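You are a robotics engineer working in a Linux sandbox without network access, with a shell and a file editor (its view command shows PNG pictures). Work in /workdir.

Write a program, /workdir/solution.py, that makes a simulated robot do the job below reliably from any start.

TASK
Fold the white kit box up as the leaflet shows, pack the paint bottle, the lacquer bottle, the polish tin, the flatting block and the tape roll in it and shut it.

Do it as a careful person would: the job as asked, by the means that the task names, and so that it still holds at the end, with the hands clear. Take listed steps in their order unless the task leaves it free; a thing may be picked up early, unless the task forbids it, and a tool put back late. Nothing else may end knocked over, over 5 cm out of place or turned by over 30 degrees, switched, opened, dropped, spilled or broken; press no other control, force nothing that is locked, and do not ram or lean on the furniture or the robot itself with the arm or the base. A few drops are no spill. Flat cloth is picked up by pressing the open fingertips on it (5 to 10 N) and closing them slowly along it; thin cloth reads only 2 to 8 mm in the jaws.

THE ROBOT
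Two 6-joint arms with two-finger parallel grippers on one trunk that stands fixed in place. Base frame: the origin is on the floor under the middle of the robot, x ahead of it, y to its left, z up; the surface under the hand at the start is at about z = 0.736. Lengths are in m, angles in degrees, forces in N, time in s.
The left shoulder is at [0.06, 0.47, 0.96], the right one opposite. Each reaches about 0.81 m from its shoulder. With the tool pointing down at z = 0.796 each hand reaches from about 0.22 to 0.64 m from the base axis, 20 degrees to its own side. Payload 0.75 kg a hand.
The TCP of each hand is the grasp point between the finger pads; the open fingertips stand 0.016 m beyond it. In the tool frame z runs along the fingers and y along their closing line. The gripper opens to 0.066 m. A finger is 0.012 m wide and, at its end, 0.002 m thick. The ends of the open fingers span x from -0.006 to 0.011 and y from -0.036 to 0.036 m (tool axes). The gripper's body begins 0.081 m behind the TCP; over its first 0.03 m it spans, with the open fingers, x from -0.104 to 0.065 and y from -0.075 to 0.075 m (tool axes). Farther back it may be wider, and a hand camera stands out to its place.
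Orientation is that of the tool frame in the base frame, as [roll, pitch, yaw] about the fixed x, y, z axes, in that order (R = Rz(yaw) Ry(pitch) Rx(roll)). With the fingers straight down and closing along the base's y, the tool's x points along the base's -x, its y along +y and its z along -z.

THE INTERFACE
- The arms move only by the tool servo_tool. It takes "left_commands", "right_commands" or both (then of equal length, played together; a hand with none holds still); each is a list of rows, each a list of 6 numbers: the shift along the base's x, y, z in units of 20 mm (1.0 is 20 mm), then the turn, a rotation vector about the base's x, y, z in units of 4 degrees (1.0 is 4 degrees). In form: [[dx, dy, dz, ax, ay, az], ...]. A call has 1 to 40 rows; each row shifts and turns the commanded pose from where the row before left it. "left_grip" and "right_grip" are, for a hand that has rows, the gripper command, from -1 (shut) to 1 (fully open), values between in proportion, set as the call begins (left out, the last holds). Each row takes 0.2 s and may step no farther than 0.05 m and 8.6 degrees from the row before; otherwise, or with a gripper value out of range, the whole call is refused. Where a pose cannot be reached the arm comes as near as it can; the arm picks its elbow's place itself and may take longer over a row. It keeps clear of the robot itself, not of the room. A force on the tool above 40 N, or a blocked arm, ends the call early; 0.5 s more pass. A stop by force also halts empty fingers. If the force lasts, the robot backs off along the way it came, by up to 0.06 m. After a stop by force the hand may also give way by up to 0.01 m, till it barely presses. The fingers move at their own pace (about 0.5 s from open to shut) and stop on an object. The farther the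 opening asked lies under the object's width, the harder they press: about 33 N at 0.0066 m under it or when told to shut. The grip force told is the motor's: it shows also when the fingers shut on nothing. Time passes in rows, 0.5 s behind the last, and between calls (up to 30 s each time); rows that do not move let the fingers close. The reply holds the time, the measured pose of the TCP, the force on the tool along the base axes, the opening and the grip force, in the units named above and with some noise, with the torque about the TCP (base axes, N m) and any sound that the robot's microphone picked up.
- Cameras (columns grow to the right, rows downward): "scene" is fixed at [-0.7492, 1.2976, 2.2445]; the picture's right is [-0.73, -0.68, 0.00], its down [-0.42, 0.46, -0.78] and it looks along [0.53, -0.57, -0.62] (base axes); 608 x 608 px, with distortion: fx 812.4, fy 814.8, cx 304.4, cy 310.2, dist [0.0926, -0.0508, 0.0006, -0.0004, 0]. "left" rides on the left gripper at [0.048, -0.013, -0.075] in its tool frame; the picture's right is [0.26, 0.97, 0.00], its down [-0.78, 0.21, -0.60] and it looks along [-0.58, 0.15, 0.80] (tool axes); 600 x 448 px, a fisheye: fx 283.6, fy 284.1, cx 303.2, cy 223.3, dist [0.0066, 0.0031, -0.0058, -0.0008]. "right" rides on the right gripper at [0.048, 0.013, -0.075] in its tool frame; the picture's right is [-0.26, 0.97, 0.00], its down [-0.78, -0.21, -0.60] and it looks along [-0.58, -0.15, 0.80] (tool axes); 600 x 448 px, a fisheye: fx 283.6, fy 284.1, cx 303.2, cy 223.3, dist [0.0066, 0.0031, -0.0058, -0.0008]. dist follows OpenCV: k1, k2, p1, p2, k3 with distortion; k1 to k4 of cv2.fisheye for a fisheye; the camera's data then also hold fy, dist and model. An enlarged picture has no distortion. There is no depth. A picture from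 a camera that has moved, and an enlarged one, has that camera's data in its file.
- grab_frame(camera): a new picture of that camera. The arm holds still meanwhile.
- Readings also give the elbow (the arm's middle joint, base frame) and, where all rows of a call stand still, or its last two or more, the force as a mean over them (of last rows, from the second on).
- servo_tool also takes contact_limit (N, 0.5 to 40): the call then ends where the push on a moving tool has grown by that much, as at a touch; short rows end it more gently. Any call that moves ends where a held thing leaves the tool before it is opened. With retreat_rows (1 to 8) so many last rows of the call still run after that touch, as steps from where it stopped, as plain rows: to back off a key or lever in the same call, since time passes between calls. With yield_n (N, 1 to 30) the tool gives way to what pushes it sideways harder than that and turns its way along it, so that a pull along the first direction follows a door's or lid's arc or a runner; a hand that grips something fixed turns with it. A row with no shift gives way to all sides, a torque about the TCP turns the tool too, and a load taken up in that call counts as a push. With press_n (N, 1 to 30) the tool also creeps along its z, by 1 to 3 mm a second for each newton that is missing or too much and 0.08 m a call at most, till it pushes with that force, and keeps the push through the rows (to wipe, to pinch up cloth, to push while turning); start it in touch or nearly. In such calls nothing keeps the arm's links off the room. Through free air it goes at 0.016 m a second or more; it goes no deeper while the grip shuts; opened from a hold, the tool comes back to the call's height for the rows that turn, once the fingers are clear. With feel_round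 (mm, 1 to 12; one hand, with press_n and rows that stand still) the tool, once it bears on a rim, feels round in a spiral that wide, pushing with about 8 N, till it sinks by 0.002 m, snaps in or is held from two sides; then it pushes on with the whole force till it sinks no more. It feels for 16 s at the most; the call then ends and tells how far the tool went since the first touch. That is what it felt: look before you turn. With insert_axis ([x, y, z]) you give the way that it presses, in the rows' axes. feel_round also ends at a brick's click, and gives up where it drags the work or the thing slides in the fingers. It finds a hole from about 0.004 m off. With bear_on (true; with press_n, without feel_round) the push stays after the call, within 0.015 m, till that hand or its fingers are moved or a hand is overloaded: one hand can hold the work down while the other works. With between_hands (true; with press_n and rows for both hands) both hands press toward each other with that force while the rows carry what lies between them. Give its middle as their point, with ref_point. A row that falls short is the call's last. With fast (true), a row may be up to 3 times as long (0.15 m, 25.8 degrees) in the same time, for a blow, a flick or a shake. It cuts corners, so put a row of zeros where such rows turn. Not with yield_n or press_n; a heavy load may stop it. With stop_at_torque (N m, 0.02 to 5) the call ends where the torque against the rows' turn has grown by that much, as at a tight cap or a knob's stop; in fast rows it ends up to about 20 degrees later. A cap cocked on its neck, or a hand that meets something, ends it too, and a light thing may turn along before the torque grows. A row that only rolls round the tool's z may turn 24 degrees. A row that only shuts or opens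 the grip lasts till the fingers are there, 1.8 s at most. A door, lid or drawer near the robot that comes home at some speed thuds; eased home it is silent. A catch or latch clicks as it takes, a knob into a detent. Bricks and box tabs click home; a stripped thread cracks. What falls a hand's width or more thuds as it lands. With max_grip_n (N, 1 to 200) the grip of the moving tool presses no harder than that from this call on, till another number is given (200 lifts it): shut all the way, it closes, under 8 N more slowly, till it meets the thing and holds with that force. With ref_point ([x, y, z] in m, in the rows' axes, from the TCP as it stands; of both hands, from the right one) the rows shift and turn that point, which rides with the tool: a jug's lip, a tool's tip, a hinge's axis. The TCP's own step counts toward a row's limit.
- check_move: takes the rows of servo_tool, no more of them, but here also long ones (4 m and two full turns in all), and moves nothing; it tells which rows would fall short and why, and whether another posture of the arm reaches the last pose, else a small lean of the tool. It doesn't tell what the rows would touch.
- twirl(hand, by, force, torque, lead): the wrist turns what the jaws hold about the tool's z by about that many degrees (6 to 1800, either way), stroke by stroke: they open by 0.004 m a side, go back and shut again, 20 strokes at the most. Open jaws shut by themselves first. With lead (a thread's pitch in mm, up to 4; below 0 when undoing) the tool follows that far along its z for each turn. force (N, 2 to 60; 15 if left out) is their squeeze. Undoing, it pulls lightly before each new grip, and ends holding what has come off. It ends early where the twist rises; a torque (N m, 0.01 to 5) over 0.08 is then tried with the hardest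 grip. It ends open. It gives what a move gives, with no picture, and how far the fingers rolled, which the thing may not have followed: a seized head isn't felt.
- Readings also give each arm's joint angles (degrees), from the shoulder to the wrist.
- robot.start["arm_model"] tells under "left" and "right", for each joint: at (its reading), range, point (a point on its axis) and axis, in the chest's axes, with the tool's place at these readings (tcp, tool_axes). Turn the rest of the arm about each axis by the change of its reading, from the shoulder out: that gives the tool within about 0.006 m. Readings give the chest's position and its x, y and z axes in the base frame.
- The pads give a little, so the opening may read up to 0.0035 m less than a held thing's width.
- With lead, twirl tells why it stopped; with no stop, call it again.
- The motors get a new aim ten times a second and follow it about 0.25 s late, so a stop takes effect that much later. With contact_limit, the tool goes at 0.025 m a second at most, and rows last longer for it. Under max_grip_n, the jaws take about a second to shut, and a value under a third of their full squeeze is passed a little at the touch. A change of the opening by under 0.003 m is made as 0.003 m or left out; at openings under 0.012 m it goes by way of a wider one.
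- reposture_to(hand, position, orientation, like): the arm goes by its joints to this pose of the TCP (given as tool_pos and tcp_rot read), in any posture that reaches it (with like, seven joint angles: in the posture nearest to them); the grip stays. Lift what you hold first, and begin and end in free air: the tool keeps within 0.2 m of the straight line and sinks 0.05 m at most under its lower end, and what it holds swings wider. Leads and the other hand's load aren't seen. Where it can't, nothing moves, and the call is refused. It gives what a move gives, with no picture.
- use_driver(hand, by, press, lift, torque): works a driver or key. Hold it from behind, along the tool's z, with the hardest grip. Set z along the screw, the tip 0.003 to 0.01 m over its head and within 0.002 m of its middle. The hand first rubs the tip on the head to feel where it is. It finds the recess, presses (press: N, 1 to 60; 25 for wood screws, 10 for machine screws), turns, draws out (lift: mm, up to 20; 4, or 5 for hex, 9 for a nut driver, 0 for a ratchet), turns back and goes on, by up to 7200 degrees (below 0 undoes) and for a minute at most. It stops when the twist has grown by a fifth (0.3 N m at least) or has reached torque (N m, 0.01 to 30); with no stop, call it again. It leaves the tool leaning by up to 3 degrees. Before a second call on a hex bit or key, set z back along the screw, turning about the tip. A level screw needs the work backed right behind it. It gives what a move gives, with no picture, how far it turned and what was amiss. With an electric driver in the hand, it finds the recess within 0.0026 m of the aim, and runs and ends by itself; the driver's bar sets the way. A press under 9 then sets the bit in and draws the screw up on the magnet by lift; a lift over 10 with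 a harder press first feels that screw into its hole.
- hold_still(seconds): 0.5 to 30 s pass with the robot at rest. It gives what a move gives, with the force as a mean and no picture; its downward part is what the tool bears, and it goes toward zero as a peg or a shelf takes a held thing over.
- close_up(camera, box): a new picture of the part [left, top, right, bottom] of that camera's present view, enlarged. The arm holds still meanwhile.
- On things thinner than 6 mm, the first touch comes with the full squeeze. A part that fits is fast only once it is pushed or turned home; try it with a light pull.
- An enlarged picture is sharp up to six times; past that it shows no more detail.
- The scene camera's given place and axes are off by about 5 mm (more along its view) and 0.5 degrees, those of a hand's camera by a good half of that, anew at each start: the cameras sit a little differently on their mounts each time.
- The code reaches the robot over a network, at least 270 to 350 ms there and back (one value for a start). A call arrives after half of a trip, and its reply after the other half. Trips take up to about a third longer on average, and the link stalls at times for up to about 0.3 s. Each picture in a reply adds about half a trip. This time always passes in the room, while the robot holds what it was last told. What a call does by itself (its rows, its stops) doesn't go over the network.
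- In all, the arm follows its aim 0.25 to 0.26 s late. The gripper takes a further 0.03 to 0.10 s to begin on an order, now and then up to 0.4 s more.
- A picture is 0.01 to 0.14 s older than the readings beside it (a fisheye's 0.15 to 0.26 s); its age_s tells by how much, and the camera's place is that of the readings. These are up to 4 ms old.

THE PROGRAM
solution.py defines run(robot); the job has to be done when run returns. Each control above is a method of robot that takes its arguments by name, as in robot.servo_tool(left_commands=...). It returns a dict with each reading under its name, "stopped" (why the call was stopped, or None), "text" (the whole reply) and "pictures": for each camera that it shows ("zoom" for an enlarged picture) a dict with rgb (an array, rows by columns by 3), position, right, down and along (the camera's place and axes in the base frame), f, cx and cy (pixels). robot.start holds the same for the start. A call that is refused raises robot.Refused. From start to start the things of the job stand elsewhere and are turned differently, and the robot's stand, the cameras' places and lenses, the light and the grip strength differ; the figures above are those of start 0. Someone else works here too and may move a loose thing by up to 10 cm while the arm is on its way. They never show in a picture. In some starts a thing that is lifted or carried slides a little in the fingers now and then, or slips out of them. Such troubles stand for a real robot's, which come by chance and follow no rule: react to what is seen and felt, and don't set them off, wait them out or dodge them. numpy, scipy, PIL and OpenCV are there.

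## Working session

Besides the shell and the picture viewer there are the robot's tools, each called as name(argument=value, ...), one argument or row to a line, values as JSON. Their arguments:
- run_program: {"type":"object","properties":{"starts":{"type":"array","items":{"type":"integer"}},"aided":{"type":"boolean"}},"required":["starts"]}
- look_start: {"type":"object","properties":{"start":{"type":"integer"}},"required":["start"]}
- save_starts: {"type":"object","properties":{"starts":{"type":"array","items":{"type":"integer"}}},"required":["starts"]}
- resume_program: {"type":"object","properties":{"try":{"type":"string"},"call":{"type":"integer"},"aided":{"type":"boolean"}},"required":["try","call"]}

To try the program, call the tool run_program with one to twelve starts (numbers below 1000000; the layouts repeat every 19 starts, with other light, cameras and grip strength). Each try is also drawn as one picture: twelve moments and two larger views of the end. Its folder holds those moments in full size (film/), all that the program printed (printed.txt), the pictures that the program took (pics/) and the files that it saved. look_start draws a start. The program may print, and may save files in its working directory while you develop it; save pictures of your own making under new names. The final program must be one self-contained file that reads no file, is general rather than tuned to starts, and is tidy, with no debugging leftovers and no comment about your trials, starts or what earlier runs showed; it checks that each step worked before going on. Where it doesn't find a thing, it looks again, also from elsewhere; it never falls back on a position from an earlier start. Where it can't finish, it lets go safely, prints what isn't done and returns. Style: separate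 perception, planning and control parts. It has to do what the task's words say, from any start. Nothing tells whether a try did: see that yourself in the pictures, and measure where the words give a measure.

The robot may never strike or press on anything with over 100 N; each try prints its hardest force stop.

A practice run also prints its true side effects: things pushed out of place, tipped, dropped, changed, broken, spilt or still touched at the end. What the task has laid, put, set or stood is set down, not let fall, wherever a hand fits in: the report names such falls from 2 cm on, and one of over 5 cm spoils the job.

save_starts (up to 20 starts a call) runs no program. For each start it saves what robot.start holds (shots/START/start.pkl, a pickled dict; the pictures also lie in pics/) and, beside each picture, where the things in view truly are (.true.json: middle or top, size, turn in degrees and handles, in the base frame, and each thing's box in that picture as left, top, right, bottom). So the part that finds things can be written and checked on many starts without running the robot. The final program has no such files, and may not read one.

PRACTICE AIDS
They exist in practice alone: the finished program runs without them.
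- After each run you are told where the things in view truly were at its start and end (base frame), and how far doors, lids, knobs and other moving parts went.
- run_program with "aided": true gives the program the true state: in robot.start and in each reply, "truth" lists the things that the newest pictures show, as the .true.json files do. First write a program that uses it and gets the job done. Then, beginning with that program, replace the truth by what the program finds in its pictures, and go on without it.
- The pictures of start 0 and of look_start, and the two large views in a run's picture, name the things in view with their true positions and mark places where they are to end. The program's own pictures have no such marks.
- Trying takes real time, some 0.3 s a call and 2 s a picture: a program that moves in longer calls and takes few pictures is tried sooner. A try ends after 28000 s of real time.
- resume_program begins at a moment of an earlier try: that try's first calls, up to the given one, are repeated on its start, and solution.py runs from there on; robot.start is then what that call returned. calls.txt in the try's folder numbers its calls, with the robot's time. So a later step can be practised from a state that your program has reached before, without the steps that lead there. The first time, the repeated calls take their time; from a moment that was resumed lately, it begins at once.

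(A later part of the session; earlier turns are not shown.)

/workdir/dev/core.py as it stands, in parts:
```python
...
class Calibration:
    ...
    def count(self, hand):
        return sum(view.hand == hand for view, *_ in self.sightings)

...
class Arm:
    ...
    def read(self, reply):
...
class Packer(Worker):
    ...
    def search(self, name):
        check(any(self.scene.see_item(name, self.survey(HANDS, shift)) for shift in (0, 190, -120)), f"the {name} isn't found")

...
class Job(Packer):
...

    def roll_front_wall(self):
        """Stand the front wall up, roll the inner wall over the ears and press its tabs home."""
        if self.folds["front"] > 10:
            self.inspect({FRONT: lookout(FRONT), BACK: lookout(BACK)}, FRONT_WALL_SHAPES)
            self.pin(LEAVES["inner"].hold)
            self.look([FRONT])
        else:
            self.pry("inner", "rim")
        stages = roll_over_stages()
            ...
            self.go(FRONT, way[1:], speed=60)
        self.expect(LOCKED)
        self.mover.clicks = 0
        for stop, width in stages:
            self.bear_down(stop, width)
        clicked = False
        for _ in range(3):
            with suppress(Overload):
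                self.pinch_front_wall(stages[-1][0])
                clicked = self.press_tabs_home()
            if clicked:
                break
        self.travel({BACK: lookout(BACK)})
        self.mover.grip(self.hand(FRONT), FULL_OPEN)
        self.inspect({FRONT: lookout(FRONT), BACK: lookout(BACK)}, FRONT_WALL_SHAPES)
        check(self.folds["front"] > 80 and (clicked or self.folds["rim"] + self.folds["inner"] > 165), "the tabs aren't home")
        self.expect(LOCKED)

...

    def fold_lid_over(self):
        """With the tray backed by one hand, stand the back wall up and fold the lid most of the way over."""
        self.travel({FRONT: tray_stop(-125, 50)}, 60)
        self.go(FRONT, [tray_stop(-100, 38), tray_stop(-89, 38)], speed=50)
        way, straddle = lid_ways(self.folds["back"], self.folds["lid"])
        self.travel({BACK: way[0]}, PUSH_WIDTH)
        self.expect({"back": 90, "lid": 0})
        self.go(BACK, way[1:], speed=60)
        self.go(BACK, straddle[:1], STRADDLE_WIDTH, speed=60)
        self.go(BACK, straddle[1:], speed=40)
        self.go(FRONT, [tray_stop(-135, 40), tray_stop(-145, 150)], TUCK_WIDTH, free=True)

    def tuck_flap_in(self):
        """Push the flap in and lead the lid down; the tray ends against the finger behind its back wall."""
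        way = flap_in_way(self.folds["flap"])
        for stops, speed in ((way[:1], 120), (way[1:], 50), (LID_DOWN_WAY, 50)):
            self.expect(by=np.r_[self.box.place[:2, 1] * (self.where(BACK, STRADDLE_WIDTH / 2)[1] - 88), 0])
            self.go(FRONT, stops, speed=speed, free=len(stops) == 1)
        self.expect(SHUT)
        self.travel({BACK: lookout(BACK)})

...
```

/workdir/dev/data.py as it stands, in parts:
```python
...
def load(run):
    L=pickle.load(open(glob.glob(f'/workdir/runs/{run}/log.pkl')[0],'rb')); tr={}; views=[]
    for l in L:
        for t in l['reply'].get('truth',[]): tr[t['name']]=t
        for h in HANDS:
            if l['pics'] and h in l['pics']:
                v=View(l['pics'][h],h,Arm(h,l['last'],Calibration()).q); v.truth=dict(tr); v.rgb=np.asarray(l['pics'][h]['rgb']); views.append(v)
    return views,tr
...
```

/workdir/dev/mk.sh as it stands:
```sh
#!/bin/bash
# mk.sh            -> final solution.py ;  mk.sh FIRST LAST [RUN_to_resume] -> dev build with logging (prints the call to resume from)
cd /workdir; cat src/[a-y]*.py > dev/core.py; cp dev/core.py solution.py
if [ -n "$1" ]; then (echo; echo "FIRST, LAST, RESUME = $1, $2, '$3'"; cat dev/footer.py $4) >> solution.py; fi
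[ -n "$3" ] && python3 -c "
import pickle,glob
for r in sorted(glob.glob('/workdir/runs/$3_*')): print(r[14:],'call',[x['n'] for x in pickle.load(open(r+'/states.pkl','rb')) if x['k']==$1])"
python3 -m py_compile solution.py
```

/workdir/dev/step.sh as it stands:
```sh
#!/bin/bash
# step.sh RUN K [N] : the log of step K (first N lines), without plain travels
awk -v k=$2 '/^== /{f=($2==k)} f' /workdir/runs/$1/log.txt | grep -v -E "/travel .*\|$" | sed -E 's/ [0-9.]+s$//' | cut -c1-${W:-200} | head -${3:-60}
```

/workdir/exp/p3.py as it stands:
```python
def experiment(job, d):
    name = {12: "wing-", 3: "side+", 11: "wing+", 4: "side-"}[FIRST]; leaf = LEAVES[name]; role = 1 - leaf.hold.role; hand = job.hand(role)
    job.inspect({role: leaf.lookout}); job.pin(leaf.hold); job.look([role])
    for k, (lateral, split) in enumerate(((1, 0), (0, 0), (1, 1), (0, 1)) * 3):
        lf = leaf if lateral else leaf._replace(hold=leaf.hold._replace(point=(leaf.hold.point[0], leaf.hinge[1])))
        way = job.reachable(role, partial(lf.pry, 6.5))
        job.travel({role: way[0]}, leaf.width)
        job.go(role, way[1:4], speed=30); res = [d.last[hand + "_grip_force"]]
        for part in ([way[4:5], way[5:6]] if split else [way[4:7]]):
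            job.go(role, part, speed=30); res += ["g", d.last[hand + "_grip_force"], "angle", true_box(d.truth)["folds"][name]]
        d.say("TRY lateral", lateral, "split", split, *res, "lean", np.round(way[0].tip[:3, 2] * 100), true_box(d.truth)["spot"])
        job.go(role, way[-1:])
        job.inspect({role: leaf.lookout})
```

resume_program(
  try="072_start20",
  call=274,
  aided=true,
)

```text
start 20: the program ran to its end; ended at 808 s after 96 calls; force stops 0; side effects: kit box lid is still touched; picture: runs/073_start20/film.png
truly, at the start (base frame, m): white kit box middle [0.43, -0.096, 0.746], turned 14.0 degrees; paint bottle middle [0.547, -0.428, 0.756], turned 160.0 degrees; white kit box inside top [0.43, -0.095, 0.748], turned 14.0 degrees; lacquer bottle middle [0.48, -0.359, 0.756], turned 2.0 degrees; polish tin middle [0.674, -0.299, 0.755], turned 50.0 degrees; flatting block middle [0.308, 0.335, 0.755], turned 126.0 degrees; tape roll middle [0.427, 0.452, 0.754], turned 109.0 degrees; white kit box lid middle [0.378, 0.117, 0.746], turned to 0.0 degrees (shut 90.0, open 0.0); white kit box left lid wing middle [0.269, 0.094, 0.746], turned to 0.0 degrees (shut 90.0, open 0.0); white kit box back wall middle [0.403, 0.013, 0.746], turned to -0.0 degrees (shut 90.0, open 0.0); white kit box lid flap middle [0.354, 0.216, 0.746], turned to 0.0 degrees (shut 90.0, open 0.0); white kit box left back ear middle [0.285, -0.016, 0.746], turned to 0.0 degrees (shut 90.0, open 0.0); white kit box right lid wing middle [0.486, 0.147, 0.746], turned to 0.0 degrees (shut 90.0, open 0.0); white kit box left front ear middle [0.338, -0.234, 0.746], turned to -0.0 degrees (shut 90.0, open 0.0); white kit box front wall middle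 [0.456, -0.205, 0.746], turned to -0.0 degrees (shut 90.0, open 0.0); white kit box right back ear middle [0.522, 0.041, 0.746], turned to 0.0 degrees (shut 90.0, open 0.0)
truly, at the end (base frame, m): white kit box middle [0.418, -0.128, 0.746], turned -2.0 degrees; paint bottle middle [0.547, -0.428, 0.756], turned 160.0 degrees; white kit box inside top [0.418, -0.127, 0.748], turned -2.0 degrees; lacquer bottle middle [0.48, -0.359, 0.756], turned 2.0 degrees; polish tin middle [0.674, -0.299, 0.755], turned 50.0 degrees; flatting block middle [0.308, 0.335, 0.755], turned 126.0 degrees; tape roll middle [0.427, 0.452, 0.754], turned 109.0 degrees; white kit box lid middle [0.425, 0.091, 0.746], turned to 0.0 degrees (shut 90.0, open 0.0); white kit box right lid wing middle [0.516, 0.091, 0.766], turned to 94.5 degrees (shut 90.0, open 0.0); white kit box back wall middle [0.422, -0.016, 0.746], turned to -0.0 degrees (shut 90.0, open 0.0); white kit box right back ear middle [0.49, -0.047, 0.772], turned to 89.4 degrees (shut 90.0, open 0.0); white kit box lid flap middle [0.429, 0.193, 0.746], turned to 0.1 degrees (shut 90.0, open 0.0); white kit box left lid wing middle [0.314, 0.098, 0.746], turned to 0.0 degrees (shut 90.0, open 0.0); white kit box left back ear middle [0.353, -0.042, 0.772], turned to 88.5 degrees (shut 90.0, open 0.0); white kit box right side middle [0.515, -0.132, 0.772], turned to 88.8 degrees (shut 90.0, open 0.0); white kit box left side middle [0.321, -0.125, 0.772], turned to 88.8 degrees (shut 90.0, open 0.0)
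truly, parts that move: white kit box lid turns from 90 (shut) to 0 (open) degrees: 0 at the start, 0 to 0.3 on the way, 0 at the end; white kit box left lid wing turns from 90 (shut) to 0 (open) degrees: 0 at the start, 0 to 12 on the way, 0 at the end; white kit box back wall turns from 90 (shut) to 0 (open) degrees: -0 at the start, -0.2 to -0 on the way, -0 at the end; white kit box lid flap turns from 90 (shut) to 0 (open) degrees: 0 at the start, 0 to 0.1 on the way, 0.1 at the end; white kit box left back ear turns from 90 (shut) to 0 (open) degrees: 0 at the start, -0.5 to 148.3 on the way, 88.5 at the end; white kit box right lid wing turns from 90 (shut) to 0 (open) degrees: 0 at the start, 0 to 158.9 on the way, 94.5 at the end; white kit box left front ear turns from 90 (shut) to 0 (open) degrees: -0 at the start, -10.1 to 150.7 on the way, 89.6 at the end; white kit box front wall turns from 90 (shut) to 0 (open) degrees: -0 at the start, -0 to 91.8 on the way, 89.6 at the end
```

```bash
cd /workdir && grep  "TRY\|#" runs/073_start20/log.txt | cut -c1-170; dev/mk.sh 11 11 072 exp/p3.py | grep "start2[8]"
```

```text
TRY lateral 1 split 0 3.7 g 0.0 angle 0.0 lean [9. -19. -98.] [416.0, -122.0, 0.0]
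TRY lateral 0 split 0 3.6 g 7.3 angle 11.3 lean [9. -19. -98.] [416.0, -124.0, 0.0]
TRY lateral 1 split 1 3.5 g 5.2 angle 4.2 g 0.1 angle 0.5 lean [9. -19. -98.] [416.0, -124.0, 0.0]
TRY lateral 0 split 1 4.9 g 6.5 angle 2.0 g 6.5 angle 4.0 lean [9. -19. -98.] [417.0, -125.0, 0.0]
TRY lateral 1 split 0 3.8 g 0.0 angle 0.0 lean [9. -19. -98.] [419.0, -127.0, 0.0]
TRY lateral 0 split 0 3.3 g 7.4 angle 9.3 lean [9. -19. -98.] [419.0, -127.0, -1.0]
TRY lateral 1 split 1 3.6 g 5.0 angle 2.2 g 6.6 angle 5.2 lean [9. -19. -98.] [419.0, -127.0, -1.0]
TRY lateral 0 split 1 4.2 g 6.6 angle 2.2 g 7.7 angle 4.9 lean [9. -19. -98.] [419.0, -128.0, -1.0]
TRY lateral 1 split 0 4.6 g 7.2 angle 12.0 lean [9. -19. -98.] [419.0, -128.0, -1.0]
TRY lateral 0 split 0 3.7 g 7.5 angle 10.7 lean [9. -19. -98.] [418.0, -128.0, -2.0]
TRY lateral 1 split 1 5.1 g 7.1 angle 2.6 g 7.0 angle 4.9 lean [9. -19. -98.] [418.0, -128.0, -2.0]
TRY lateral 0 split 1 3.4 g 5.2 angle 2.2 g 6.3 angle 4.8 lean [9. -19. -98.] [418.0, -128.0, -2.0]
072_start28 call [214]
```

resume_program(
  try="072_start28",
  call=214,
  aided=true,
)

```text
start 28: the program ran to its end; ended at 702 s after 96 calls; force stops 0; side effects: kit box lid is still touched; picture: runs/074_start28/film.png
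truly, at the start (base frame, m): white kit box middle [0.471, -0.101, 0.749], turned -6.0 degrees; paint bottle middle [0.33, -0.361, 0.759], turned 138.0 degrees; white kit box inside top [0.471, -0.099, 0.751], turned -6.0 degrees; lacquer bottle middle [0.589, -0.413, 0.759], turned 154.0 degrees; polish tin middle [0.418, -0.401, 0.758], turned -78.0 degrees; flatting block middle [0.59, 0.388, 0.758], turned 178.0 degrees; tape roll middle [0.466, 0.332, 0.757], turned 148.0 degrees; white kit box inner wall middle [0.454, -0.27, 0.749], turned to -0.0 degrees (shut 90.0, open 0.0); white kit box left front ear middle [0.338, -0.2, 0.749], turned to -0.0 degrees (shut 90.0, open 0.0); white kit box left back ear middle [0.361, 0.023, 0.749], turned to 0.0 degrees (shut 90.0, open 0.0); white kit box wall top middle [0.457, -0.241, 0.749], turned to -0.0 degrees (shut 90.0, open 0.0); white kit box front wall middle [0.46, -0.213, 0.749], turned to -0.0 degrees (shut 90.0, open 0.0); white kit box left lid wing middle [0.383, 0.132, 0.749], turned to 0.0 degrees (shut 90.0, open 0.0); white kit box left side middle [0.35, -0.089, 0.749], turned to 0.0 degrees (shut 90.0, open 0.0); white kit box back wall middle [0.483, 0.011, 0.749], turned to -0.0 degrees (shut 90.0, open 0.0); white kit box lid middle [0.494, 0.117, 0.749], turned to 0.0 degrees (shut 90.0, open 0.0)
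truly, at the end (base frame, m): white kit box middle [0.403, -0.108, 0.749], turned 4.0 degrees; paint bottle middle [0.33, -0.361, 0.759], turned 138.0 degrees; white kit box inside top [0.403, -0.106, 0.751], turned 4.0 degrees; lacquer bottle middle [0.589, -0.413, 0.759], turned 154.0 degrees; polish tin middle [0.418, -0.401, 0.758], turned -78.0 degrees; flatting block middle [0.59, 0.388, 0.758], turned 178.0 degrees; tape roll middle [0.465, 0.386, 0.757], turned 147.0 degrees; white kit box lid middle [0.389, 0.111, 0.749], turned to 0.0 degrees (shut 90.0, open 0.0); white kit box back wall middle [0.396, 0.004, 0.749], turned to -0.0 degrees (shut 90.0, open 0.0); white kit box left lid wing middle [0.277, 0.107, 0.749], turned to 0.1 degrees (shut 90.0, open 0.0); white kit box left back ear middle [0.329, -0.029, 0.775], turned to 89.3 degrees (shut 90.0, open 0.0); white kit box lid flap middle [0.382, 0.213, 0.749], turned to 0.0 degrees (shut 90.0, open 0.0); white kit box right lid wing middle [0.5, 0.122, 0.749], turned to 0.0 degrees (shut 90.0, open 0.0); white kit box right back ear middle [0.466, -0.019, 0.775], turned to 88.0 degrees (shut 90.0, open 0.0); white kit box left side middle [0.307, -0.115, 0.775], turned to 88.8 degrees (shut 90.0, open 0.0); white kit box right side middle [0.5, -0.101, 0.775], turned to 88.8 degrees (shut 90.0, open 0.0)
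truly, parts that move: white kit box inner wall turns from 90 (shut) to 0 (open) degrees: -0 at the start, -0 to 123.9 on the way, 100.7 at the end; white kit box left front ear turns from 90 (shut) to 0 (open) degrees: -0 at the start, -16.9 to 148.5 on the way, 89.6 at the end; white kit box left back ear turns from 90 (shut) to 0 (open) degrees: 0 at the start, -5.1 to 149.3 on the way, 89.3 at the end; white kit box wall top turns from 90 (shut) to 0 (open) degrees: -0 at the start, -0 to 81.6 on the way, 78.3 at the end; white kit box front wall turns from 90 (shut) to 0 (open) degrees: -0 at the start, -0 to 91.7 on the way, 89.6 at the end; white kit box left lid wing turns from 90 (shut) to 0 (open) degrees: 0 at the start, 0 to 0.1 on the way, 0.1 at the end; white kit box left side turns from 90 (shut) to 0 (open) degrees: 0 at the start, 0 to 142.1 on the way, 88.8 at the end; white kit box back wall turns from 90 (shut) to 0 (open) degrees: -0 at the start, -0 to -0 on the way, -0 at the end
```

```bash
cd /workdir && grep  "TRY\|#" runs/074_start28/log.txt | cut -c1-170
```

```text
TRY lateral 1 split 0 5.1 g 0.1 angle 0.0 lean [-9. -19. -98.] [398.0, -113.0, 0.0]
TRY lateral 0 split 0 5.3 g 0.1 angle 0.0 lean [-9. -19. -98.] [399.0, -112.0, 1.0]
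TRY lateral 1 split 1 5.0 g 5.7 angle 8.1 g 5.4 angle 12.0 lean [-9. -19. -98.] [399.0, -112.0, 1.0]
TRY lateral 0 split 1 4.1 g 5.4 angle 6.8 g 6.1 angle 10.5 lean [-9. -19. -98.] [399.0, -111.0, 1.0]
TRY lateral 1 split 0 5.8 g 0.1 angle 0.1 lean [-9. -19. -98.] [400.0, -111.0, 2.0]
TRY lateral 0 split 0 5.1 g 0.1 angle 0.0 lean [-9. -19. -98.] [401.0, -110.0, 2.0]
TRY lateral 1 split 1 5.9 g 5.6 angle 7.7 g 6.0 angle 11.1 lean [-9. -19. -98.] [401.0, -110.0, 3.0]
TRY lateral 0 split 1 3.7 g 4.1 angle 4.8 g 5.6 angle 11.6 lean [-9. -19. -98.] [401.0, -110.0, 3.0]
TRY lateral 1 split 0 5.4 g 0.1 angle 0.0 lean [-9. -19. -98.] [402.0, -109.0, 3.0]
TRY lateral 0 split 0 4.2 g 0.0 angle 0.0 lean [-9. -19. -98.] [403.0, -109.0, 3.0]
TRY lateral 1 split 1 4.8 g 5.2 angle 8.4 g 6.4 angle 12.8 lean [-9. -19. -98.] [403.0, -108.0, 4.0]
TRY lateral 0 split 1 5.6 g 5.5 angle 7.6 g 5.2 angle 10.4 lean [-9. -19. -98.] [403.0, -108.0, 4.0]
```

```bash
cd /workdir; for s in 19 26 21 22 23 24 29 30 31; do grep "raise_back_wall/grip" runs/072_start$s/log.txt | head -1 | cut -c1-120; done; python3 - <<'E'
import pickle,re
for s in (19,26,21,22,23,24,29,30,31):
    r=f'/workdir/runs/072_start{s}'; log=pickle.load(open(r+'/log.pkl','rb')); T=open(r+'/log.txt').read()
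    m=re.search(r'(\d+) raise_back_wall/grip (\w)',T); h={'l':'left','r':'right'}[m.group(2)]; rep=log[int(m.group(1))]['reply']
    m=re.search(r'(\d+) pry/pin '+h[0],T); r2=log[int(m.group(1))]['reply']
    print(s,rep[h+'_width'],rep[h+'_grip_force'],'empty',r2[h+'_width'],r2[h+'_grip_force'])
E
dev/step.sh 072_start27 9 30 | grep -v "travel" | cut -c1-150 | sed 's/roll_front_wall/R/; s/pinch_front_wall/P/; s/press_tabs_home/T/'; dev/step.sh 072_start20 2 24 | cut -c1-140
```

```text
377 raise_back_wall/grip l[-1 292 21] e[-1 0 -1] F[2 -3 4] w0 |
315 raise_back_wall/grip r[0 292 20] e[0 1 -1] F[0 1 4] w0 |
324 raise_back_wall/grip l[-1 311 18] e[-1 -1 0] F[-8 5 7] w2 | flap=58
335 raise_back_wall/grip l[-2 311 16] e[-2 -1 -1] F[-7 4 9] w2 |
328 raise_back_wall/grip l[0 313 16] e[0 0 -1] F[-7 3 6] w2 |
285 raise_back_wall/grip l[-2 312 15] e[-2 -1 -3] F[-9 6 10] w2 |
271 raise_back_wall/grip l[0 312 17] e[0 0 -2] F[-8 6 7] w2 |
377 raise_back_wall/grip l[-1 312 16] e[-1 0 -2] F[-8 5 6] w2 |
328 raise_back_wall/grip l[-1 312 17] e[-1 -1 -1] F[-9 5 8] w2 |
19 0.0 25.3 empty 0.0 25.6
26 0.0 25.5 empty 0.0 23.9
21 0.002 26.8 empty 0.0 21.2
22 0.0019 32.7 empty 0.0 25.5
23 0.0021 27.6 empty 0.0 19.9
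24 0.0019 30.2 empty 0.0 23.5
29 0.002 24.0 empty 0.0 18.6
30 0.002 24.1 empty 0.0 18.2
31 0.002 33.3 empty 0.0 26.3
== 9 lock the front wall call 225 t=535
LOOK [228] ok fit [87] [411.3 50.7 1.6] d[1.3 -0.3 -0.4] rim=1(0)
230 pry/pin r[-3 64 4] e[-3 0 1] F[4 7 18] w0 |
LOOK [231] ok fit [84] [412. 51.1 1.6] d[1. -0.9 -0.4] rim=1(0)
233 R/pry l[7 -171 1] e[1 -2 -1] F[-9 17 18] w52 |
234 R/pry l[8 -140 50] e[1 4 5] F[-1 4 -6] w50 | rim=35 inner=14 box=[411 50 1 0]
235 R/pry l[2 -182 41] e[-4 0 1] F[11 -7 -5] w50 | rim=14 inner=4
LOOK [238] ok fit [86] [412.5 49.8 1.2] d[1.5 -0.2 0.2] rim=18(14)
240 R l[60 -133 78] e[2 -5 -1] F[-3 3 -8] w0 | front=38 rim=35 inner=15
241 R/bear_down l[59 -132 70] e[1 -3 -2] F[2 2 5] w50 | front=58 rim=31 inner=12
242 R/bear_down l[61 -93 64] e[3 -4 1] F[-11 8 5] w50 | front=88 fe+=91
243 R/bear_down l[60 -78 51] e[2 -4 2] F[4 0 9] w44 | front=93 rim=47 inner=16 fe+=104
244 R/bear_down l[62 -76 49] e[4 -3 13] F[-20 17 22] w37 | inner=38 s+=81
245 R/bear_down l[62 -74 51] e[4 0 17] F[-18 15 24] w32 | rim=44 inner=44
246 R/bear_down l[62 -72 53] e[4 5 17] F[-12 7 21] w25 | inner=46
247 R/bear_down l[62 -71 54] e[4 11 16] F[-10 4 20] w23 | rim=46 s+=83 s-=83
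248 P/grip l[62 -75 54] e[4 7 17] F[-7 4 24] w9 | rim=59 inner=32 s+=84 fe+=106 s-=84
249 P/grip l[62 -76 54] e[4 6 16] F[-4 2 23] w26 | front=77 rim=74 inner=29 fe+=94
250 P/bear_down l[62 -77 54] e[4 5 15] F[2 -2 12] w26 |
251 P/grip l[62 -77 54] e[4 5 15] F[2 -3 10] w0 | front=90 rim=67 inner=26 fe+=101
PRINT lock the front wall: the inner wall isn't in the fingers
252 withdraw r[-3 65 4] e[-3 1 1] F[3 6 4] w0 |
253 withdraw l[61 -79 114] e[0 -1 0] F[-1 1 -7] w0 | front=52 rim=38 inner=24 s+=82 fe+=89 box=[413 49 1 0]
254 withdraw r[-5 90 58] e[1 -1 1] F[9 10 -8] w0 |
LOOK [258, 259] ok fit [78] [414.7 49.4 0.5] d[1.7 0.4 -0.5] front=52(52) inner=53(24) rim=12(38)
261 R/pin r[-1 63 4] e[-1 -1 1] F[11 15 20] w0 |
LOOK [262] ok fit [83] [415.1 49.4 0.5] d[2.1 0.4 -0.5]
264 R l[59 -127 81] e[1 1 2] F[-2 1 -8] w0 |
265 R/bear_down l[58 -126 71] e[0 2 0] F[2 -1 3] w50 |
266 R/bear_down l[59 -87 63] e[1 2 -1] F[-11 7 3] w50 | front=75 rim=47 inner=27
== 2 lay the blank out call 49 t=90
LOOK [51, 52] ok fit [97] [426.2 -95.2 13.7] d[-3.8 0.8 -0.3]
54 lay_out r[-2 -109 2] e[-2 1 -1] F[1 1 14] w0 |
55 lay_out l[1 173 2] e[1 3 -1] F[6 -4 16] w0 |
56 lay_out/slide l[22 211 3] e[-5 1 0] F[3 -8 -1] w0 r[-40 -66 3] e[0 -4 0] F[11 4 -1] w0 | box=[412 -65 4 0]
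LOOK [59, 60] ok fit [97] [407.4 -63.4 4.2] d[-3.6 0.6 0.2]
62 lay_out r[-1 -111 3] e[-1 -1 0] F[-4 -1 13] w0 |
63 lay_out l[-1 172 2] e[-1 2 -1] F[2 0 15] w0 |
64 lay_out/slide l[0 173 2] e[-8 -5 -1] F[-10 2 15] w0 r[-10 -105 3] e[2 -4 0] F[12 3 -1] w0 | box=[411 -63 4 0]
LOOK [67, 68] ok fit [97] [407.7 -62.5 3.7] d[-3.3 0.5 -0.3]
70 lay_out r[-3 -110 2] e[-3 0 -1] F[3 4 19] w0 |
71 lay_out l[-1 171 2] e[-1 1 -1] F[3 -3 18] w0 |
72 lay_out/slide l[-1 171 2] e[-8 -6 -1] F[-13 3 15] w0 r[-11 -106 3] e[1 -4 0] F[9 2 -1] w0 |
LOOK [75, 76] ok fit [96] [407.6 -61.8 3.5] d[-3.4 1.2 -0.5]
78 lay_out r[0 -110 3] e[0 0 0] F[4 4 13] w0 |
79 lay_out l[-2 172 2] e[-2 2 -1] F[-1 1 15] w0 |
80 lay_out/slide l[-2 172 3] e[-8 -4 0] F[-11 3 14] w0 r[-10 -108 3] e[2 -5 0] F[12 4 0] w0 |
PRINT lay the blank out: the blank doesn't slide
81 withdraw l[-12 178 62] e[0 -1 2] F[8 -8 -6] w0 |
82 withdraw r[-3 -129 61] e[1 -1 0] F[8 6 -6] w0 |
LOOK [85, 86] ok fit [96] [406.8 -61.4 3.2] d[-4.2 0.6 0.2]
88 lay_out r[-2 -111 2] e[-2 -1 -1] F[5 5 14] w0 |
89 lay_out l[-1 173 3] e[-1 3 0] F[3 1 14] w0 |
90 lay_out/slide l[-2 173 3] e[-7 -4 0] F[-14 5 12] w0 r[-8 -108 3] e[2 -4 0] F[13 5 -1] w0 |
```

```bash
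cd /workdir && cat > dev/fw.py <<'E'
import sys,glob,re
for a in sys.argv[1:]:
  for r in sorted(glob.glob(f'/workdir/runs/{a}*')):
    T=open(r+'/log.txt').read()
    if '== 9 ' not in T: continue
    pre,t=T.split('== 9 '); t=t.split('PRINT')[0].split('== ')[0]
    v=lambda t,n:[int(x) for l in t.split('\n') if '|' in l for x in re.findall(' '+re.escape(n)+r'=(-?\d+)',l.split('|')[1])] or [0]
    z=re.search(r'pinch_front_wall/grip \w\[\S+ \S+ (\d+)',t)
    print(r[14:],'side max',max(v(pre,'s+')),max(v(pre,'s-')),'rest',v(pre,'s+')[-1],v(pre,'s-')[-1],'ears',max(v(t,'fe+')),max(v(t,'fe-')),'z',z and z.group(1),'rim',v(t,'rim')[2:6],'pinch',t.count('pinch_front_wall/grip'),'press',t.count('home/grip'))
E
python3 dev/fw.py 067 072; for s in 19 26 21; do grep "LOOK.*flap=" runs/072_start$s/log.txt | tail -2; done;  dev/step.sh 072_start23 18 22 | grep ITEM; grep "ITEM paint" runs/072_start{21,22,23,24,29,30,31}/log.txt | grep -v BAD | cut -c14-110 | awk '$4>60'
```

```text
067_start0 side max 136 138 rest 79 80 ears 101 0 z None rim [15, 27, 22] pinch 0 press 0
067_start1 side max 135 140 rest 78 80 ears 96 0 z 31 rim [30, 26, 31, 39] pinch 3 press 4
067_start15 side max 135 140 rest 78 82 ears 96 0 z 38 rim [32, 30, 26, 29] pinch 3 press 4
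067_start3 side max 134 139 rest 78 80 ears 97 0 z 37 rim [35, 33, 29, 31] pinch 18 press 12
067_start8 side max 135 140 rest 78 81 ears 103 0 z 23 rim [37, 48, 52, 47] pinch 1 press 4
072_start19 side max 136 140 rest 78 82 ears 102 0 z 50 rim [21, 35, 33, 28] pinch 5 press 4
072_start20 side max 135 139 rest 79 80 ears 98 0 z 42 rim [36, 33, 37, 29] pinch 3 press 4
072_start21 side max 136 139 rest 79 80 ears 98 0 z 40 rim [37, 33, 30, 32] pinch 5 press 4
072_start22 side max 135 139 rest 78 81 ears 97 0 z 39 rim [32, 30, 32, 27] pinch 5 press 2
072_start23 side max 135 138 rest 78 80 ears 98 0 z 40 rim [35, 37, 30, 33] pinch 3 press 10
072_start24 side max 135 134 rest 78 78 ears 98 0 z 44 rim [37, 34, 31, 26] pinch 3 press 4
072_start26 side max 135 140 rest 78 82 ears 102 0 z 43 rim [16, 14, 22, 17] pinch 5 press 4
072_start27 side max 136 139 rest 79 81 ears 106 0 z 54 rim [35, 31, 47, 44] pinch 3 press 0
072_start28 side max 134 140 rest 78 82 ears 97 0 z 38 rim [31, 30, 27, 23] pinch 3 press 4
072_start29 side max 135 138 rest 78 79 ears 102 0 z 29 rim [37, 34, 42, 39] pinch 3 press 4
072_start30 side max 135 138 rest 78 80 ears 101 0 z 38 rim [36, 35, 37, 39] pinch 3 press 4
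072_start31 side max 134 140 rest 78 81 ears 94 0 z 42 rim [14, 20, 17, 15] pinch 5 press 4
LOOK [364] ok fit [101] [392.5 -125. -1.5] d[-0.5 1. -0.5] flap=12(13) 0.2s
LOOK [370] ok fit [93] [391.2 -127.1 -2. ] d[0.2 -0.1 -0. ] flap=114(51) 0.2s
LOOK [302] ok fit [69 67 32] [400. 127.9 1.9] d[-3. -1.1 -0.1] flap=28(29) 0.9s
LOOK [308] ok fit [85] [402.3 128.9 1.3] d[-0.7 -0.1 -0.7] flap=115(54) 0.2s
LOOK [311] ok fit [102] [395.1 -126.1 -2.2] d[3.1 4.9 0.8] flap=26(26) 0.2s
LOOK [317] ok fit [106] [395. -126.1 -2.1] d[3. 4.9 0.9] flap=59(56) 0.2s
ITEM flatting block 398 ok [460. 379. 747.4] 100 0.92 d [1. -3.] 0
ITEM flatting block 401 ok [459. 380. 747.4] 100 0.76 d [0. -2.] 0
ITEM flatting block 404 ok [460. 379. 747.4] 100 0.93 d [1. -3.] 0
ITEM flatting block 407 ok [459. 380. 747.4] 100 0.76 d [0. -2.] 0
ITEM flatting block 410 ok [460. 379. 747.4] 100 0.92 d [1. -3.] 0
ITEM flatting block 413 ok [459. 380. 747.4] 100 0.77 d [0. -2.] 0
ITEM flatting block 416 ok [460. 379. 747.4] 100 0.92 d [1. -3.] 0
ITEM flatting block 419 ok [459. 380. 747.4] 100 0.76 d [0. -2.] 0
ITEM flatting block 422 ok [460. 379. 747.4] 100 0.92 d [1. -3.] 0
ITEM flatting block 429 ok [459. 380. 747.4] 100 0.77 d [0. -2.] 0
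ITEM flatting block 432 ok [460. 379. 747.4] 100 0.92 d [1. -3.] 0
ITEM flatting block 435 ok [459. 380. 747.4] 100 0.75 d [0. -2.] 0
ITEM flatting block 438 ok [460. 379. 747.4] 100 0.93 d [1. -3.] 0
ITEM flatting block 441 ok [459. 380. 747.4] 100 0.76 d [0. -2.] 0
ITEM flatting block 444 ok [460. 379. 747.4] 100 0.92 d [1. -3.] 0
ITEM flatting block 447 ok [459. 380. 747.4] 100 0.76 d [0. -2.] 0
ITEM flatting block 450 ok [460. 379. 747.4] 100 0.93 d [1. -3.] 0
t21/log.txt:ITEM paint bottle 395 ok [334.1 -465. 741.3] 159 0.87 d [6.1 3. ] 1
t21/log.txt:ITEM paint bottle 397 ok [336.1 -466. 741.3] 159 0.82 d [8.1 2. ] 1
t21/log.txt:ITEM paint bottle 407 ok [335.3 -68. 744.3] 87 0.61 d [3.3 3. ] 0
t21/log.txt:ITEM paint bottle 466 ok [335.3 -68. 744.3] 87 0.60 d [3.3 3. ] 0
t21/log.txt:ITEM paint bottle 468 ok [335.3 -68. 744.3] 87 0.53 d [3.3 3. ] 0
t21/log.txt:ITEM paint bottle 477 ok [335.8 -63.7 744.3] 87 0.59 d [2.8 2.3] 1
t22/log.txt:ITEM paint bottle 63 ok [361. -360. 742.4] 158 0.85 d [-6. -2.] 0
t22/log.txt:ITEM paint bottle 386 ok [359. -359. 742.4] 158 0.89 d [-8. -1.] 0
t22/log.txt:ITEM paint bottle 388 ok [359. -359. 742.4] 158 0.78 d [-8. -1.] 0
t22/log.txt:ITEM paint bottle 397 ok [345.2 -67.9 745.4] 88 0.52 d [-5.8 -0.9] 0
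t22/log.txt:ITEM paint bottle 457 ok [344.2 -67.9 745.4] 88 0.50 d [-5.8 -0.9] 0
t22/log.txt:ITEM paint bottle 459 ok [345.2 -67.9 745.4] 87 0.45 d [-4.8 -0.9] -2
t22/log.txt:ITEM paint bottle 468 ok [342.6 -69.1 745.4] 88 0.53 d [-5.4 -1.1] 0
t23/log.txt:ITEM paint bottle 381 ok [313.7 -389.4 747.4] 248 0.93 d [-3.3 -1.4] -2
t23/log.txt:ITEM paint bottle 383 ok [313.7 -390.4 747.4] 246 0.71 d [-3.3 -2.4] -3
t23/log.txt:ITEM paint bottle 392 ok [341.5 -64.6 750.4] 266 0.53 d [-1.5 -4.6] -2
t24/log.txt:ITEM paint bottle 340 ok [248.8 -476.2 748.3] 153 0.94 d [6.8 0.8] -1
t24/log.txt:ITEM paint bottle 342 ok [249.8 -477.2 748.3] 154 0.82 d [7.8 -0.2] 0
t24/log.txt:ITEM paint bottle 352 ok [338.3 -66.6 751.3] 92 0.54 d [8.3 0.4] 2
t24/log.txt:ITEM paint bottle 410 ok [338.3 -66.6 751.3] 92 0.48 d [8.3 0.4] 2
t24/log.txt:ITEM paint bottle 412 ok [338.3 -66.6 751.3] 92 0.48 d [8.3 0.4] 2
t24/log.txt:ITEM paint bottle 420 ok [335.7 -67.1 751.3] 88 0.52 d [7.7 -0.1] 0
t29/log.txt:ITEM paint bottle 340 ok [385.9 -388.1 745.6] 336 0.91 d [0.9 0.9] -1
t29/log.txt:ITEM paint bottle 342 ok [384.9 -388.1 745.6] 336 0.73 d [-0.1 0.9] -1
t29/log.txt:ITEM paint bottle 370 ok [330.9 -71.9 748.6] 268 0.84 d [0.9 1.1] 0
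t29/log.txt:ITEM paint bottle 392 ok [331.8 -71.3 748.6] 270 0.91 d [1.8 1.7] 1
t29/log.txt:ITEM paint bottle 414 ok [330.9 -71.6 748.6] 267 0.93 d [0.9 1.4] -2
t29/log.txt:ITEM paint bottle 424 ok [330.9 -72.6 748.6] 268 0.33 d [0.9 0.4] 0
t29/log.txt:ITEM paint bottle 441 ok [330.6 -71.6 748.6] 267 0.90 d [0.6 1.4] -2
t29/log.txt:ITEM paint bottle 463 ok [330.9 -72.4 748.6] 268 0.92 d [0.9 0.6] 0
t29/log.txt:ITEM paint bottle 485 ok [330.6 -71.9 748.6] 268 0.88 d [0.6 1.1] 0
t29/log.txt:ITEM paint bottle 507 ok [330.6 -71.7 748.6] 267 0.89 d [0.6 1.3] -2
t29/log.txt:ITEM paint bottle 531 ok [331. -72.1 748.6] 268 0.91 d [1. 0.9] 0
t29/log.txt:ITEM paint bottle 541 ok [330. -73.1 748.6] 267 0.34 d [0. -0.1] -2
t29/log.txt:ITEM paint bottle 558 ok [331.2 -71.5 748.6] 268 0.90 d [1.2 1.5] 0
t29/log.txt:ITEM paint bottle 568 ok [330.2 -72.5 748.6] 267 0.34 d [0.2 0.5] -2
t29/log.txt:ITEM paint bottle 573 ok [330.2 -72.5 748.6] 267 0.33 d [0.2 0.5] -2
t29/log.txt:ITEM paint bottle 590 ok [330.6 -71.6 748.6] 267 0.90 d [0.6 1.4] -2
t29/log.txt:ITEM paint bottle 602 ok [330.6 -72.6 748.6] 268 0.33 d [0.6 0.4] 0
t29/log.txt:ITEM paint bottle 619 ok [331.3 -71.5 748.6] 268 0.91 d [1.3 1.5] 0
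t29/log.txt:ITEM paint bottle 641 ok [331.1 -72.1 748.6] 268 0.92 d [1.1 0.9] 0
t29/log.txt:ITEM paint bottle 663 ok [331.3 -72.1 748.6] 268 0.86 d [1.3 0.9] 0
t29/log.txt:ITEM paint bottle 673 ok [330.3 -73.1 748.6] 267 0.34 d [0.3 -0.1] -2
t29/log.txt:ITEM paint bottle 678 ok [330.3 -72.1 748.6] 267 0.34 d [0.3 0.9] -2
t30/log.txt:ITEM paint bottle 428 ok [305.2 -326.2 738.4] 344 0.90 d [1.2 2.8] 0
t30/log.txt:ITEM paint bottle 430 ok [306.2 -327.2 738.4] 342 0.79 d [2.2 1.8] -1
t30/log.txt:ITEM paint bottle 440 ok [364.9 -64.5 741.4] 272 0.63 d [0.9 1.5] 2
t30/log.txt:ITEM paint bottle 497 ok [362.9 -64.5 741.4] 270 0.37 d [-1.1 1.5] 0
t30/log.txt:ITEM paint bottle 502 ok [362.9 -64.5 741.4] 270 0.36 d [-1.1 1.5] 0
t30/log.txt:ITEM paint bottle 507 ok [362.9 -64.5 741.4] 270 0.36 d [-1.1 1.5] 0
t30/log.txt:ITEM paint bottle 512 ok [361.9 -64.5 741.4] 268 0.36 d [-2.1 1.5] -2
t30/log.txt:ITEM paint bottle 517 ok [362.9 -64.5 741.4] 270 0.35 d [-1.1 1.5] 0
t30/log.txt:ITEM paint bottle 522 ok [363.9 -64.5 741.4] 272 0.41 d [-0.1 1.5] 2
t31/log.txt:ITEM paint bottle 379 ok [292.7 -340.3 745.2] 26 0.90 d [2.7 0.7] -2
t31/log.txt:ITEM paint bottle 381 ok [292.7 -339.3 745.2] 27 0.82 d [2.7 1.7] 0
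t31/log.txt:ITEM paint bottle 391 ok [356.7 -66.2 748.2] 87 0.44 d [2.7 0.8] -2
t31/log.txt:ITEM paint bottle 460 ok [356.2 -67.2 748.2] 88 0.53 d [2.2 0.8] 0
t31/log.txt:ITEM paint bottle 470 ok [357.2 -67.2 748.2] 88 0.42 d [3.2 0.8] 0
t31/log.txt:ITEM paint bottle 472 ok [358.2 -67.2 748.2] 87 0.37 d [4.2 0.8] -2
t31/log.txt:ITEM paint bottle 480 ok [356.5 -70.7 748.2] 88 0.47 d [2.5 1.3] 0
```

```bash
cd /workdir && for s in 22 24 30; do dev/step.sh 072_start$s 21 15 | cut -c1-200 | sed 's/fold_lid_over/F/; s/tuck_flap_in/T/; s/ \(paint\|lacquer\|polish\|flatting\|tape\)=\[[^]]*\]*//g'; done
```

```text
== 21 shut the lid call 468 t=1111
LOOK [471, 472] ok fit [85] [401. -43.5 -2. ] d[-7. -1.5 -1. ] back=28(22) lid=-12(-2)
474 shut/F r[0 -93 31] e[0 -1 -3] F[-8 -6 6] w60 |
476 shut/F l[0 114 79] e[0 0 -4] F[-7 7 3] w4 | back=70 lid=7
477 shut/F l[1 95 65] e[1 1 -5] F[-9 9 5] w34 | back=90 box=[408 -44 -2 0]
478 shut/F l[6 70 53] e[6 4 -3] F[-8 14 6] w34 | lid=66 be+=92 fe-=91 box=[409 -46 -2 0]
479 shut/F r[2 -148 148] e[1 0 1] F[0 1 -8] w32 | be-=92 box=[408 -48 -2 0]
480 shut/T l[4 75 53] e[4 2 -3] F[-7 9 6] w34 r[2 -47 153] e[2 -1 -3] F[-11 -9 0] w32 |
481 shut/T l[4 77 51] e[4 4 -5] F[-8 12 6] w35 r[4 -60 98] e[4 -6 -4] F[-8 -12 6] w32 | back=87 lid=79 flap=64 be+=90 be-=90
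482 shut/T l[2 72 51] e[2 1 -5] F[-6 6 3] w34 r[1 -73 60] e[1 0 0] F[-10 -9 3] w32 | back=90 lid=86 flap=42 be+=92 be-=92
485 inspect/travel r[2 -73 78] e[1 0 -2] F[-1 -1 -7] w32 | back=86 lid=82 flap=45
486 inspect/travel l[0 149 130] e[0 -1 0] F[-7 6 -3] w66 r[-2 -149 132] e[-2 1 2] F[10 8 -3] w66 | back=48 lid=48
LOOK [487, 488] ok fit [70] [399.6 -49.7 -2.7] d[-7.4 -0.7 -0.7] back=50(48) lid=47(48)
PRINT shut the lid: the flap isn't in
489 withdraw l[-5 164 189] e[1 0 2] F[-1 0 -7] w66 |
== 21 shut the lid call 420 t=1014
LOOK [423, 424] ok fit [84] [394.4 -40.4 -1.1] d[7.4 -0.4 -0.1] back=26(21) lid=-8(-2)
427 shut/F r[0 -92 34] e[0 0 0] F[-7 -6 6] w60 |
429 shut/F l[-2 116 75] e[-2 3 -8] F[-9 8 4] w5 | back=70 lid=8
430 shut/F l[1 97 63] e[1 3 -7] F[-8 9 5] w34 | back=89 lid=6 be+=90 be-=90 box=[389 -41 -1 0]
431 shut/F l[5 71 50] e[5 5 -6] F[-9 14 6] w34 | lid=70 box=[390 -43 -1 0]
432 shut/F r[1 -149 150] e[0 -1 4] F[-1 1 -8] w32 | box=[389 -46 -1 0]
433 shut/T l[3 75 51] e[3 2 -5] F[-8 9 5] w34 r[1 -46 157] e[1 0 -1] F[-9 -8 -1] w32 |
434 shut/T l[3 76 50] e[3 3 -6] F[-8 12 7] w35 r[3 -60 97] e[3 -6 -4] F[-8 -15 6] w33 | back=88 lid=78 flap=75
435 shut/T l[1 74 49] e[1 2 -7] F[-6 9 5] w34 r[2 -71 61] e[2 2 1] F[-8 -9 4] w32 | back=90 lid=85 flap=45 be-=92
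438 inspect/travel r[2 -70 80] e[0 1 0] F[0 -1 -6] w32 | back=86 lid=82
439 inspect/travel l[0 150 130] e[0 0 0] F[10 -9 -2] w66 r[0 -149 133] e[0 1 3] F[9 8 -3] w66 | back=48 lid=49 be-=88
LOOK [440, 441] ok fit [71] [396.2 -45.7 -0.5] d[7.2 0.3 -0.5] back=49(48) lid=49(49)
PRINT shut the lid: the flap isn't in
442 withdraw l[-5 162 188] e[0 0 0] F[-2 1 -7] w66 |
== 21 shut the lid call 524 t=1246
LOOK [527, 528] ok fit [66 66 66] [420.6 -37.7 -0.1] d[-1.4 2.3 -0.1] back=30(21) lid=-15(-2)
530 shut/F r[0 -92 34] e[0 0 0] F[-7 -5 6] w60 |
532 shut/F l[0 115 78] e[0 1 -5] F[-6 7 5] w5 | back=71 lid=6
533 shut/F l[0 97 63] e[0 3 -7] F[-7 9 5] w34 | back=90
534 shut/F l[5 72 52] e[5 6 -4] F[-8 16 8] w34 | lid=67 be+=91 box=[423 -43 0 0]
535 shut/F r[4 -149 148] e[4 0 2] F[1 2 -8] w32 | lid=64 be-=91 box=[421 -47 0 0]
536 shut/T l[3 75 53] e[3 1 -3] F[-6 9 6] w34 r[1 -45 156] e[1 0 -1] F[-10 -9 0] w32 |
537 shut/T l[2 75 51] e[2 1 -5] F[-7 10 6] w34 r[5 -59 101] e[5 -5 0] F[-10 -11 5] w33 | lid=70 flap=96 be+=90 be-=90
538 shut/T l[1 75 50] e[1 1 -5] F[-6 8 4] w34 r[0 -71 61] e[0 2 1] F[-9 -8 3] w32 | back=87 lid=87 flap=91 box=[421 -49 0 0] flatting
539 T/travel l[1 74 75] e[0 0 -5] F[-1 -1 -7] w34 r[1 -71 61] e[1 1 1] F[-8 -8 3] w32 |
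LOOK [543, 544] ok fit [81] [419.9 -48.5 0.3] d[-1.1 1.5 0.3] back=87(87) lid=88(88?)
546 shut r[0 -45 53] e[0 0 -1] F[0 -1 5] w0 | lid=93 flap=87
LOOK [549, 550] ok fit [87] [419.7 -48.5 0.2] d[-1.3 1.5 0.2] back=87(88) lid=94(93?)
551 rest/travel l[-67 377 170] e[1 -1 2] F[9 -4 -2] w66 r[-69 -280 171] e[2 1 3] F[10 5 -2] w66 | s-=89
```

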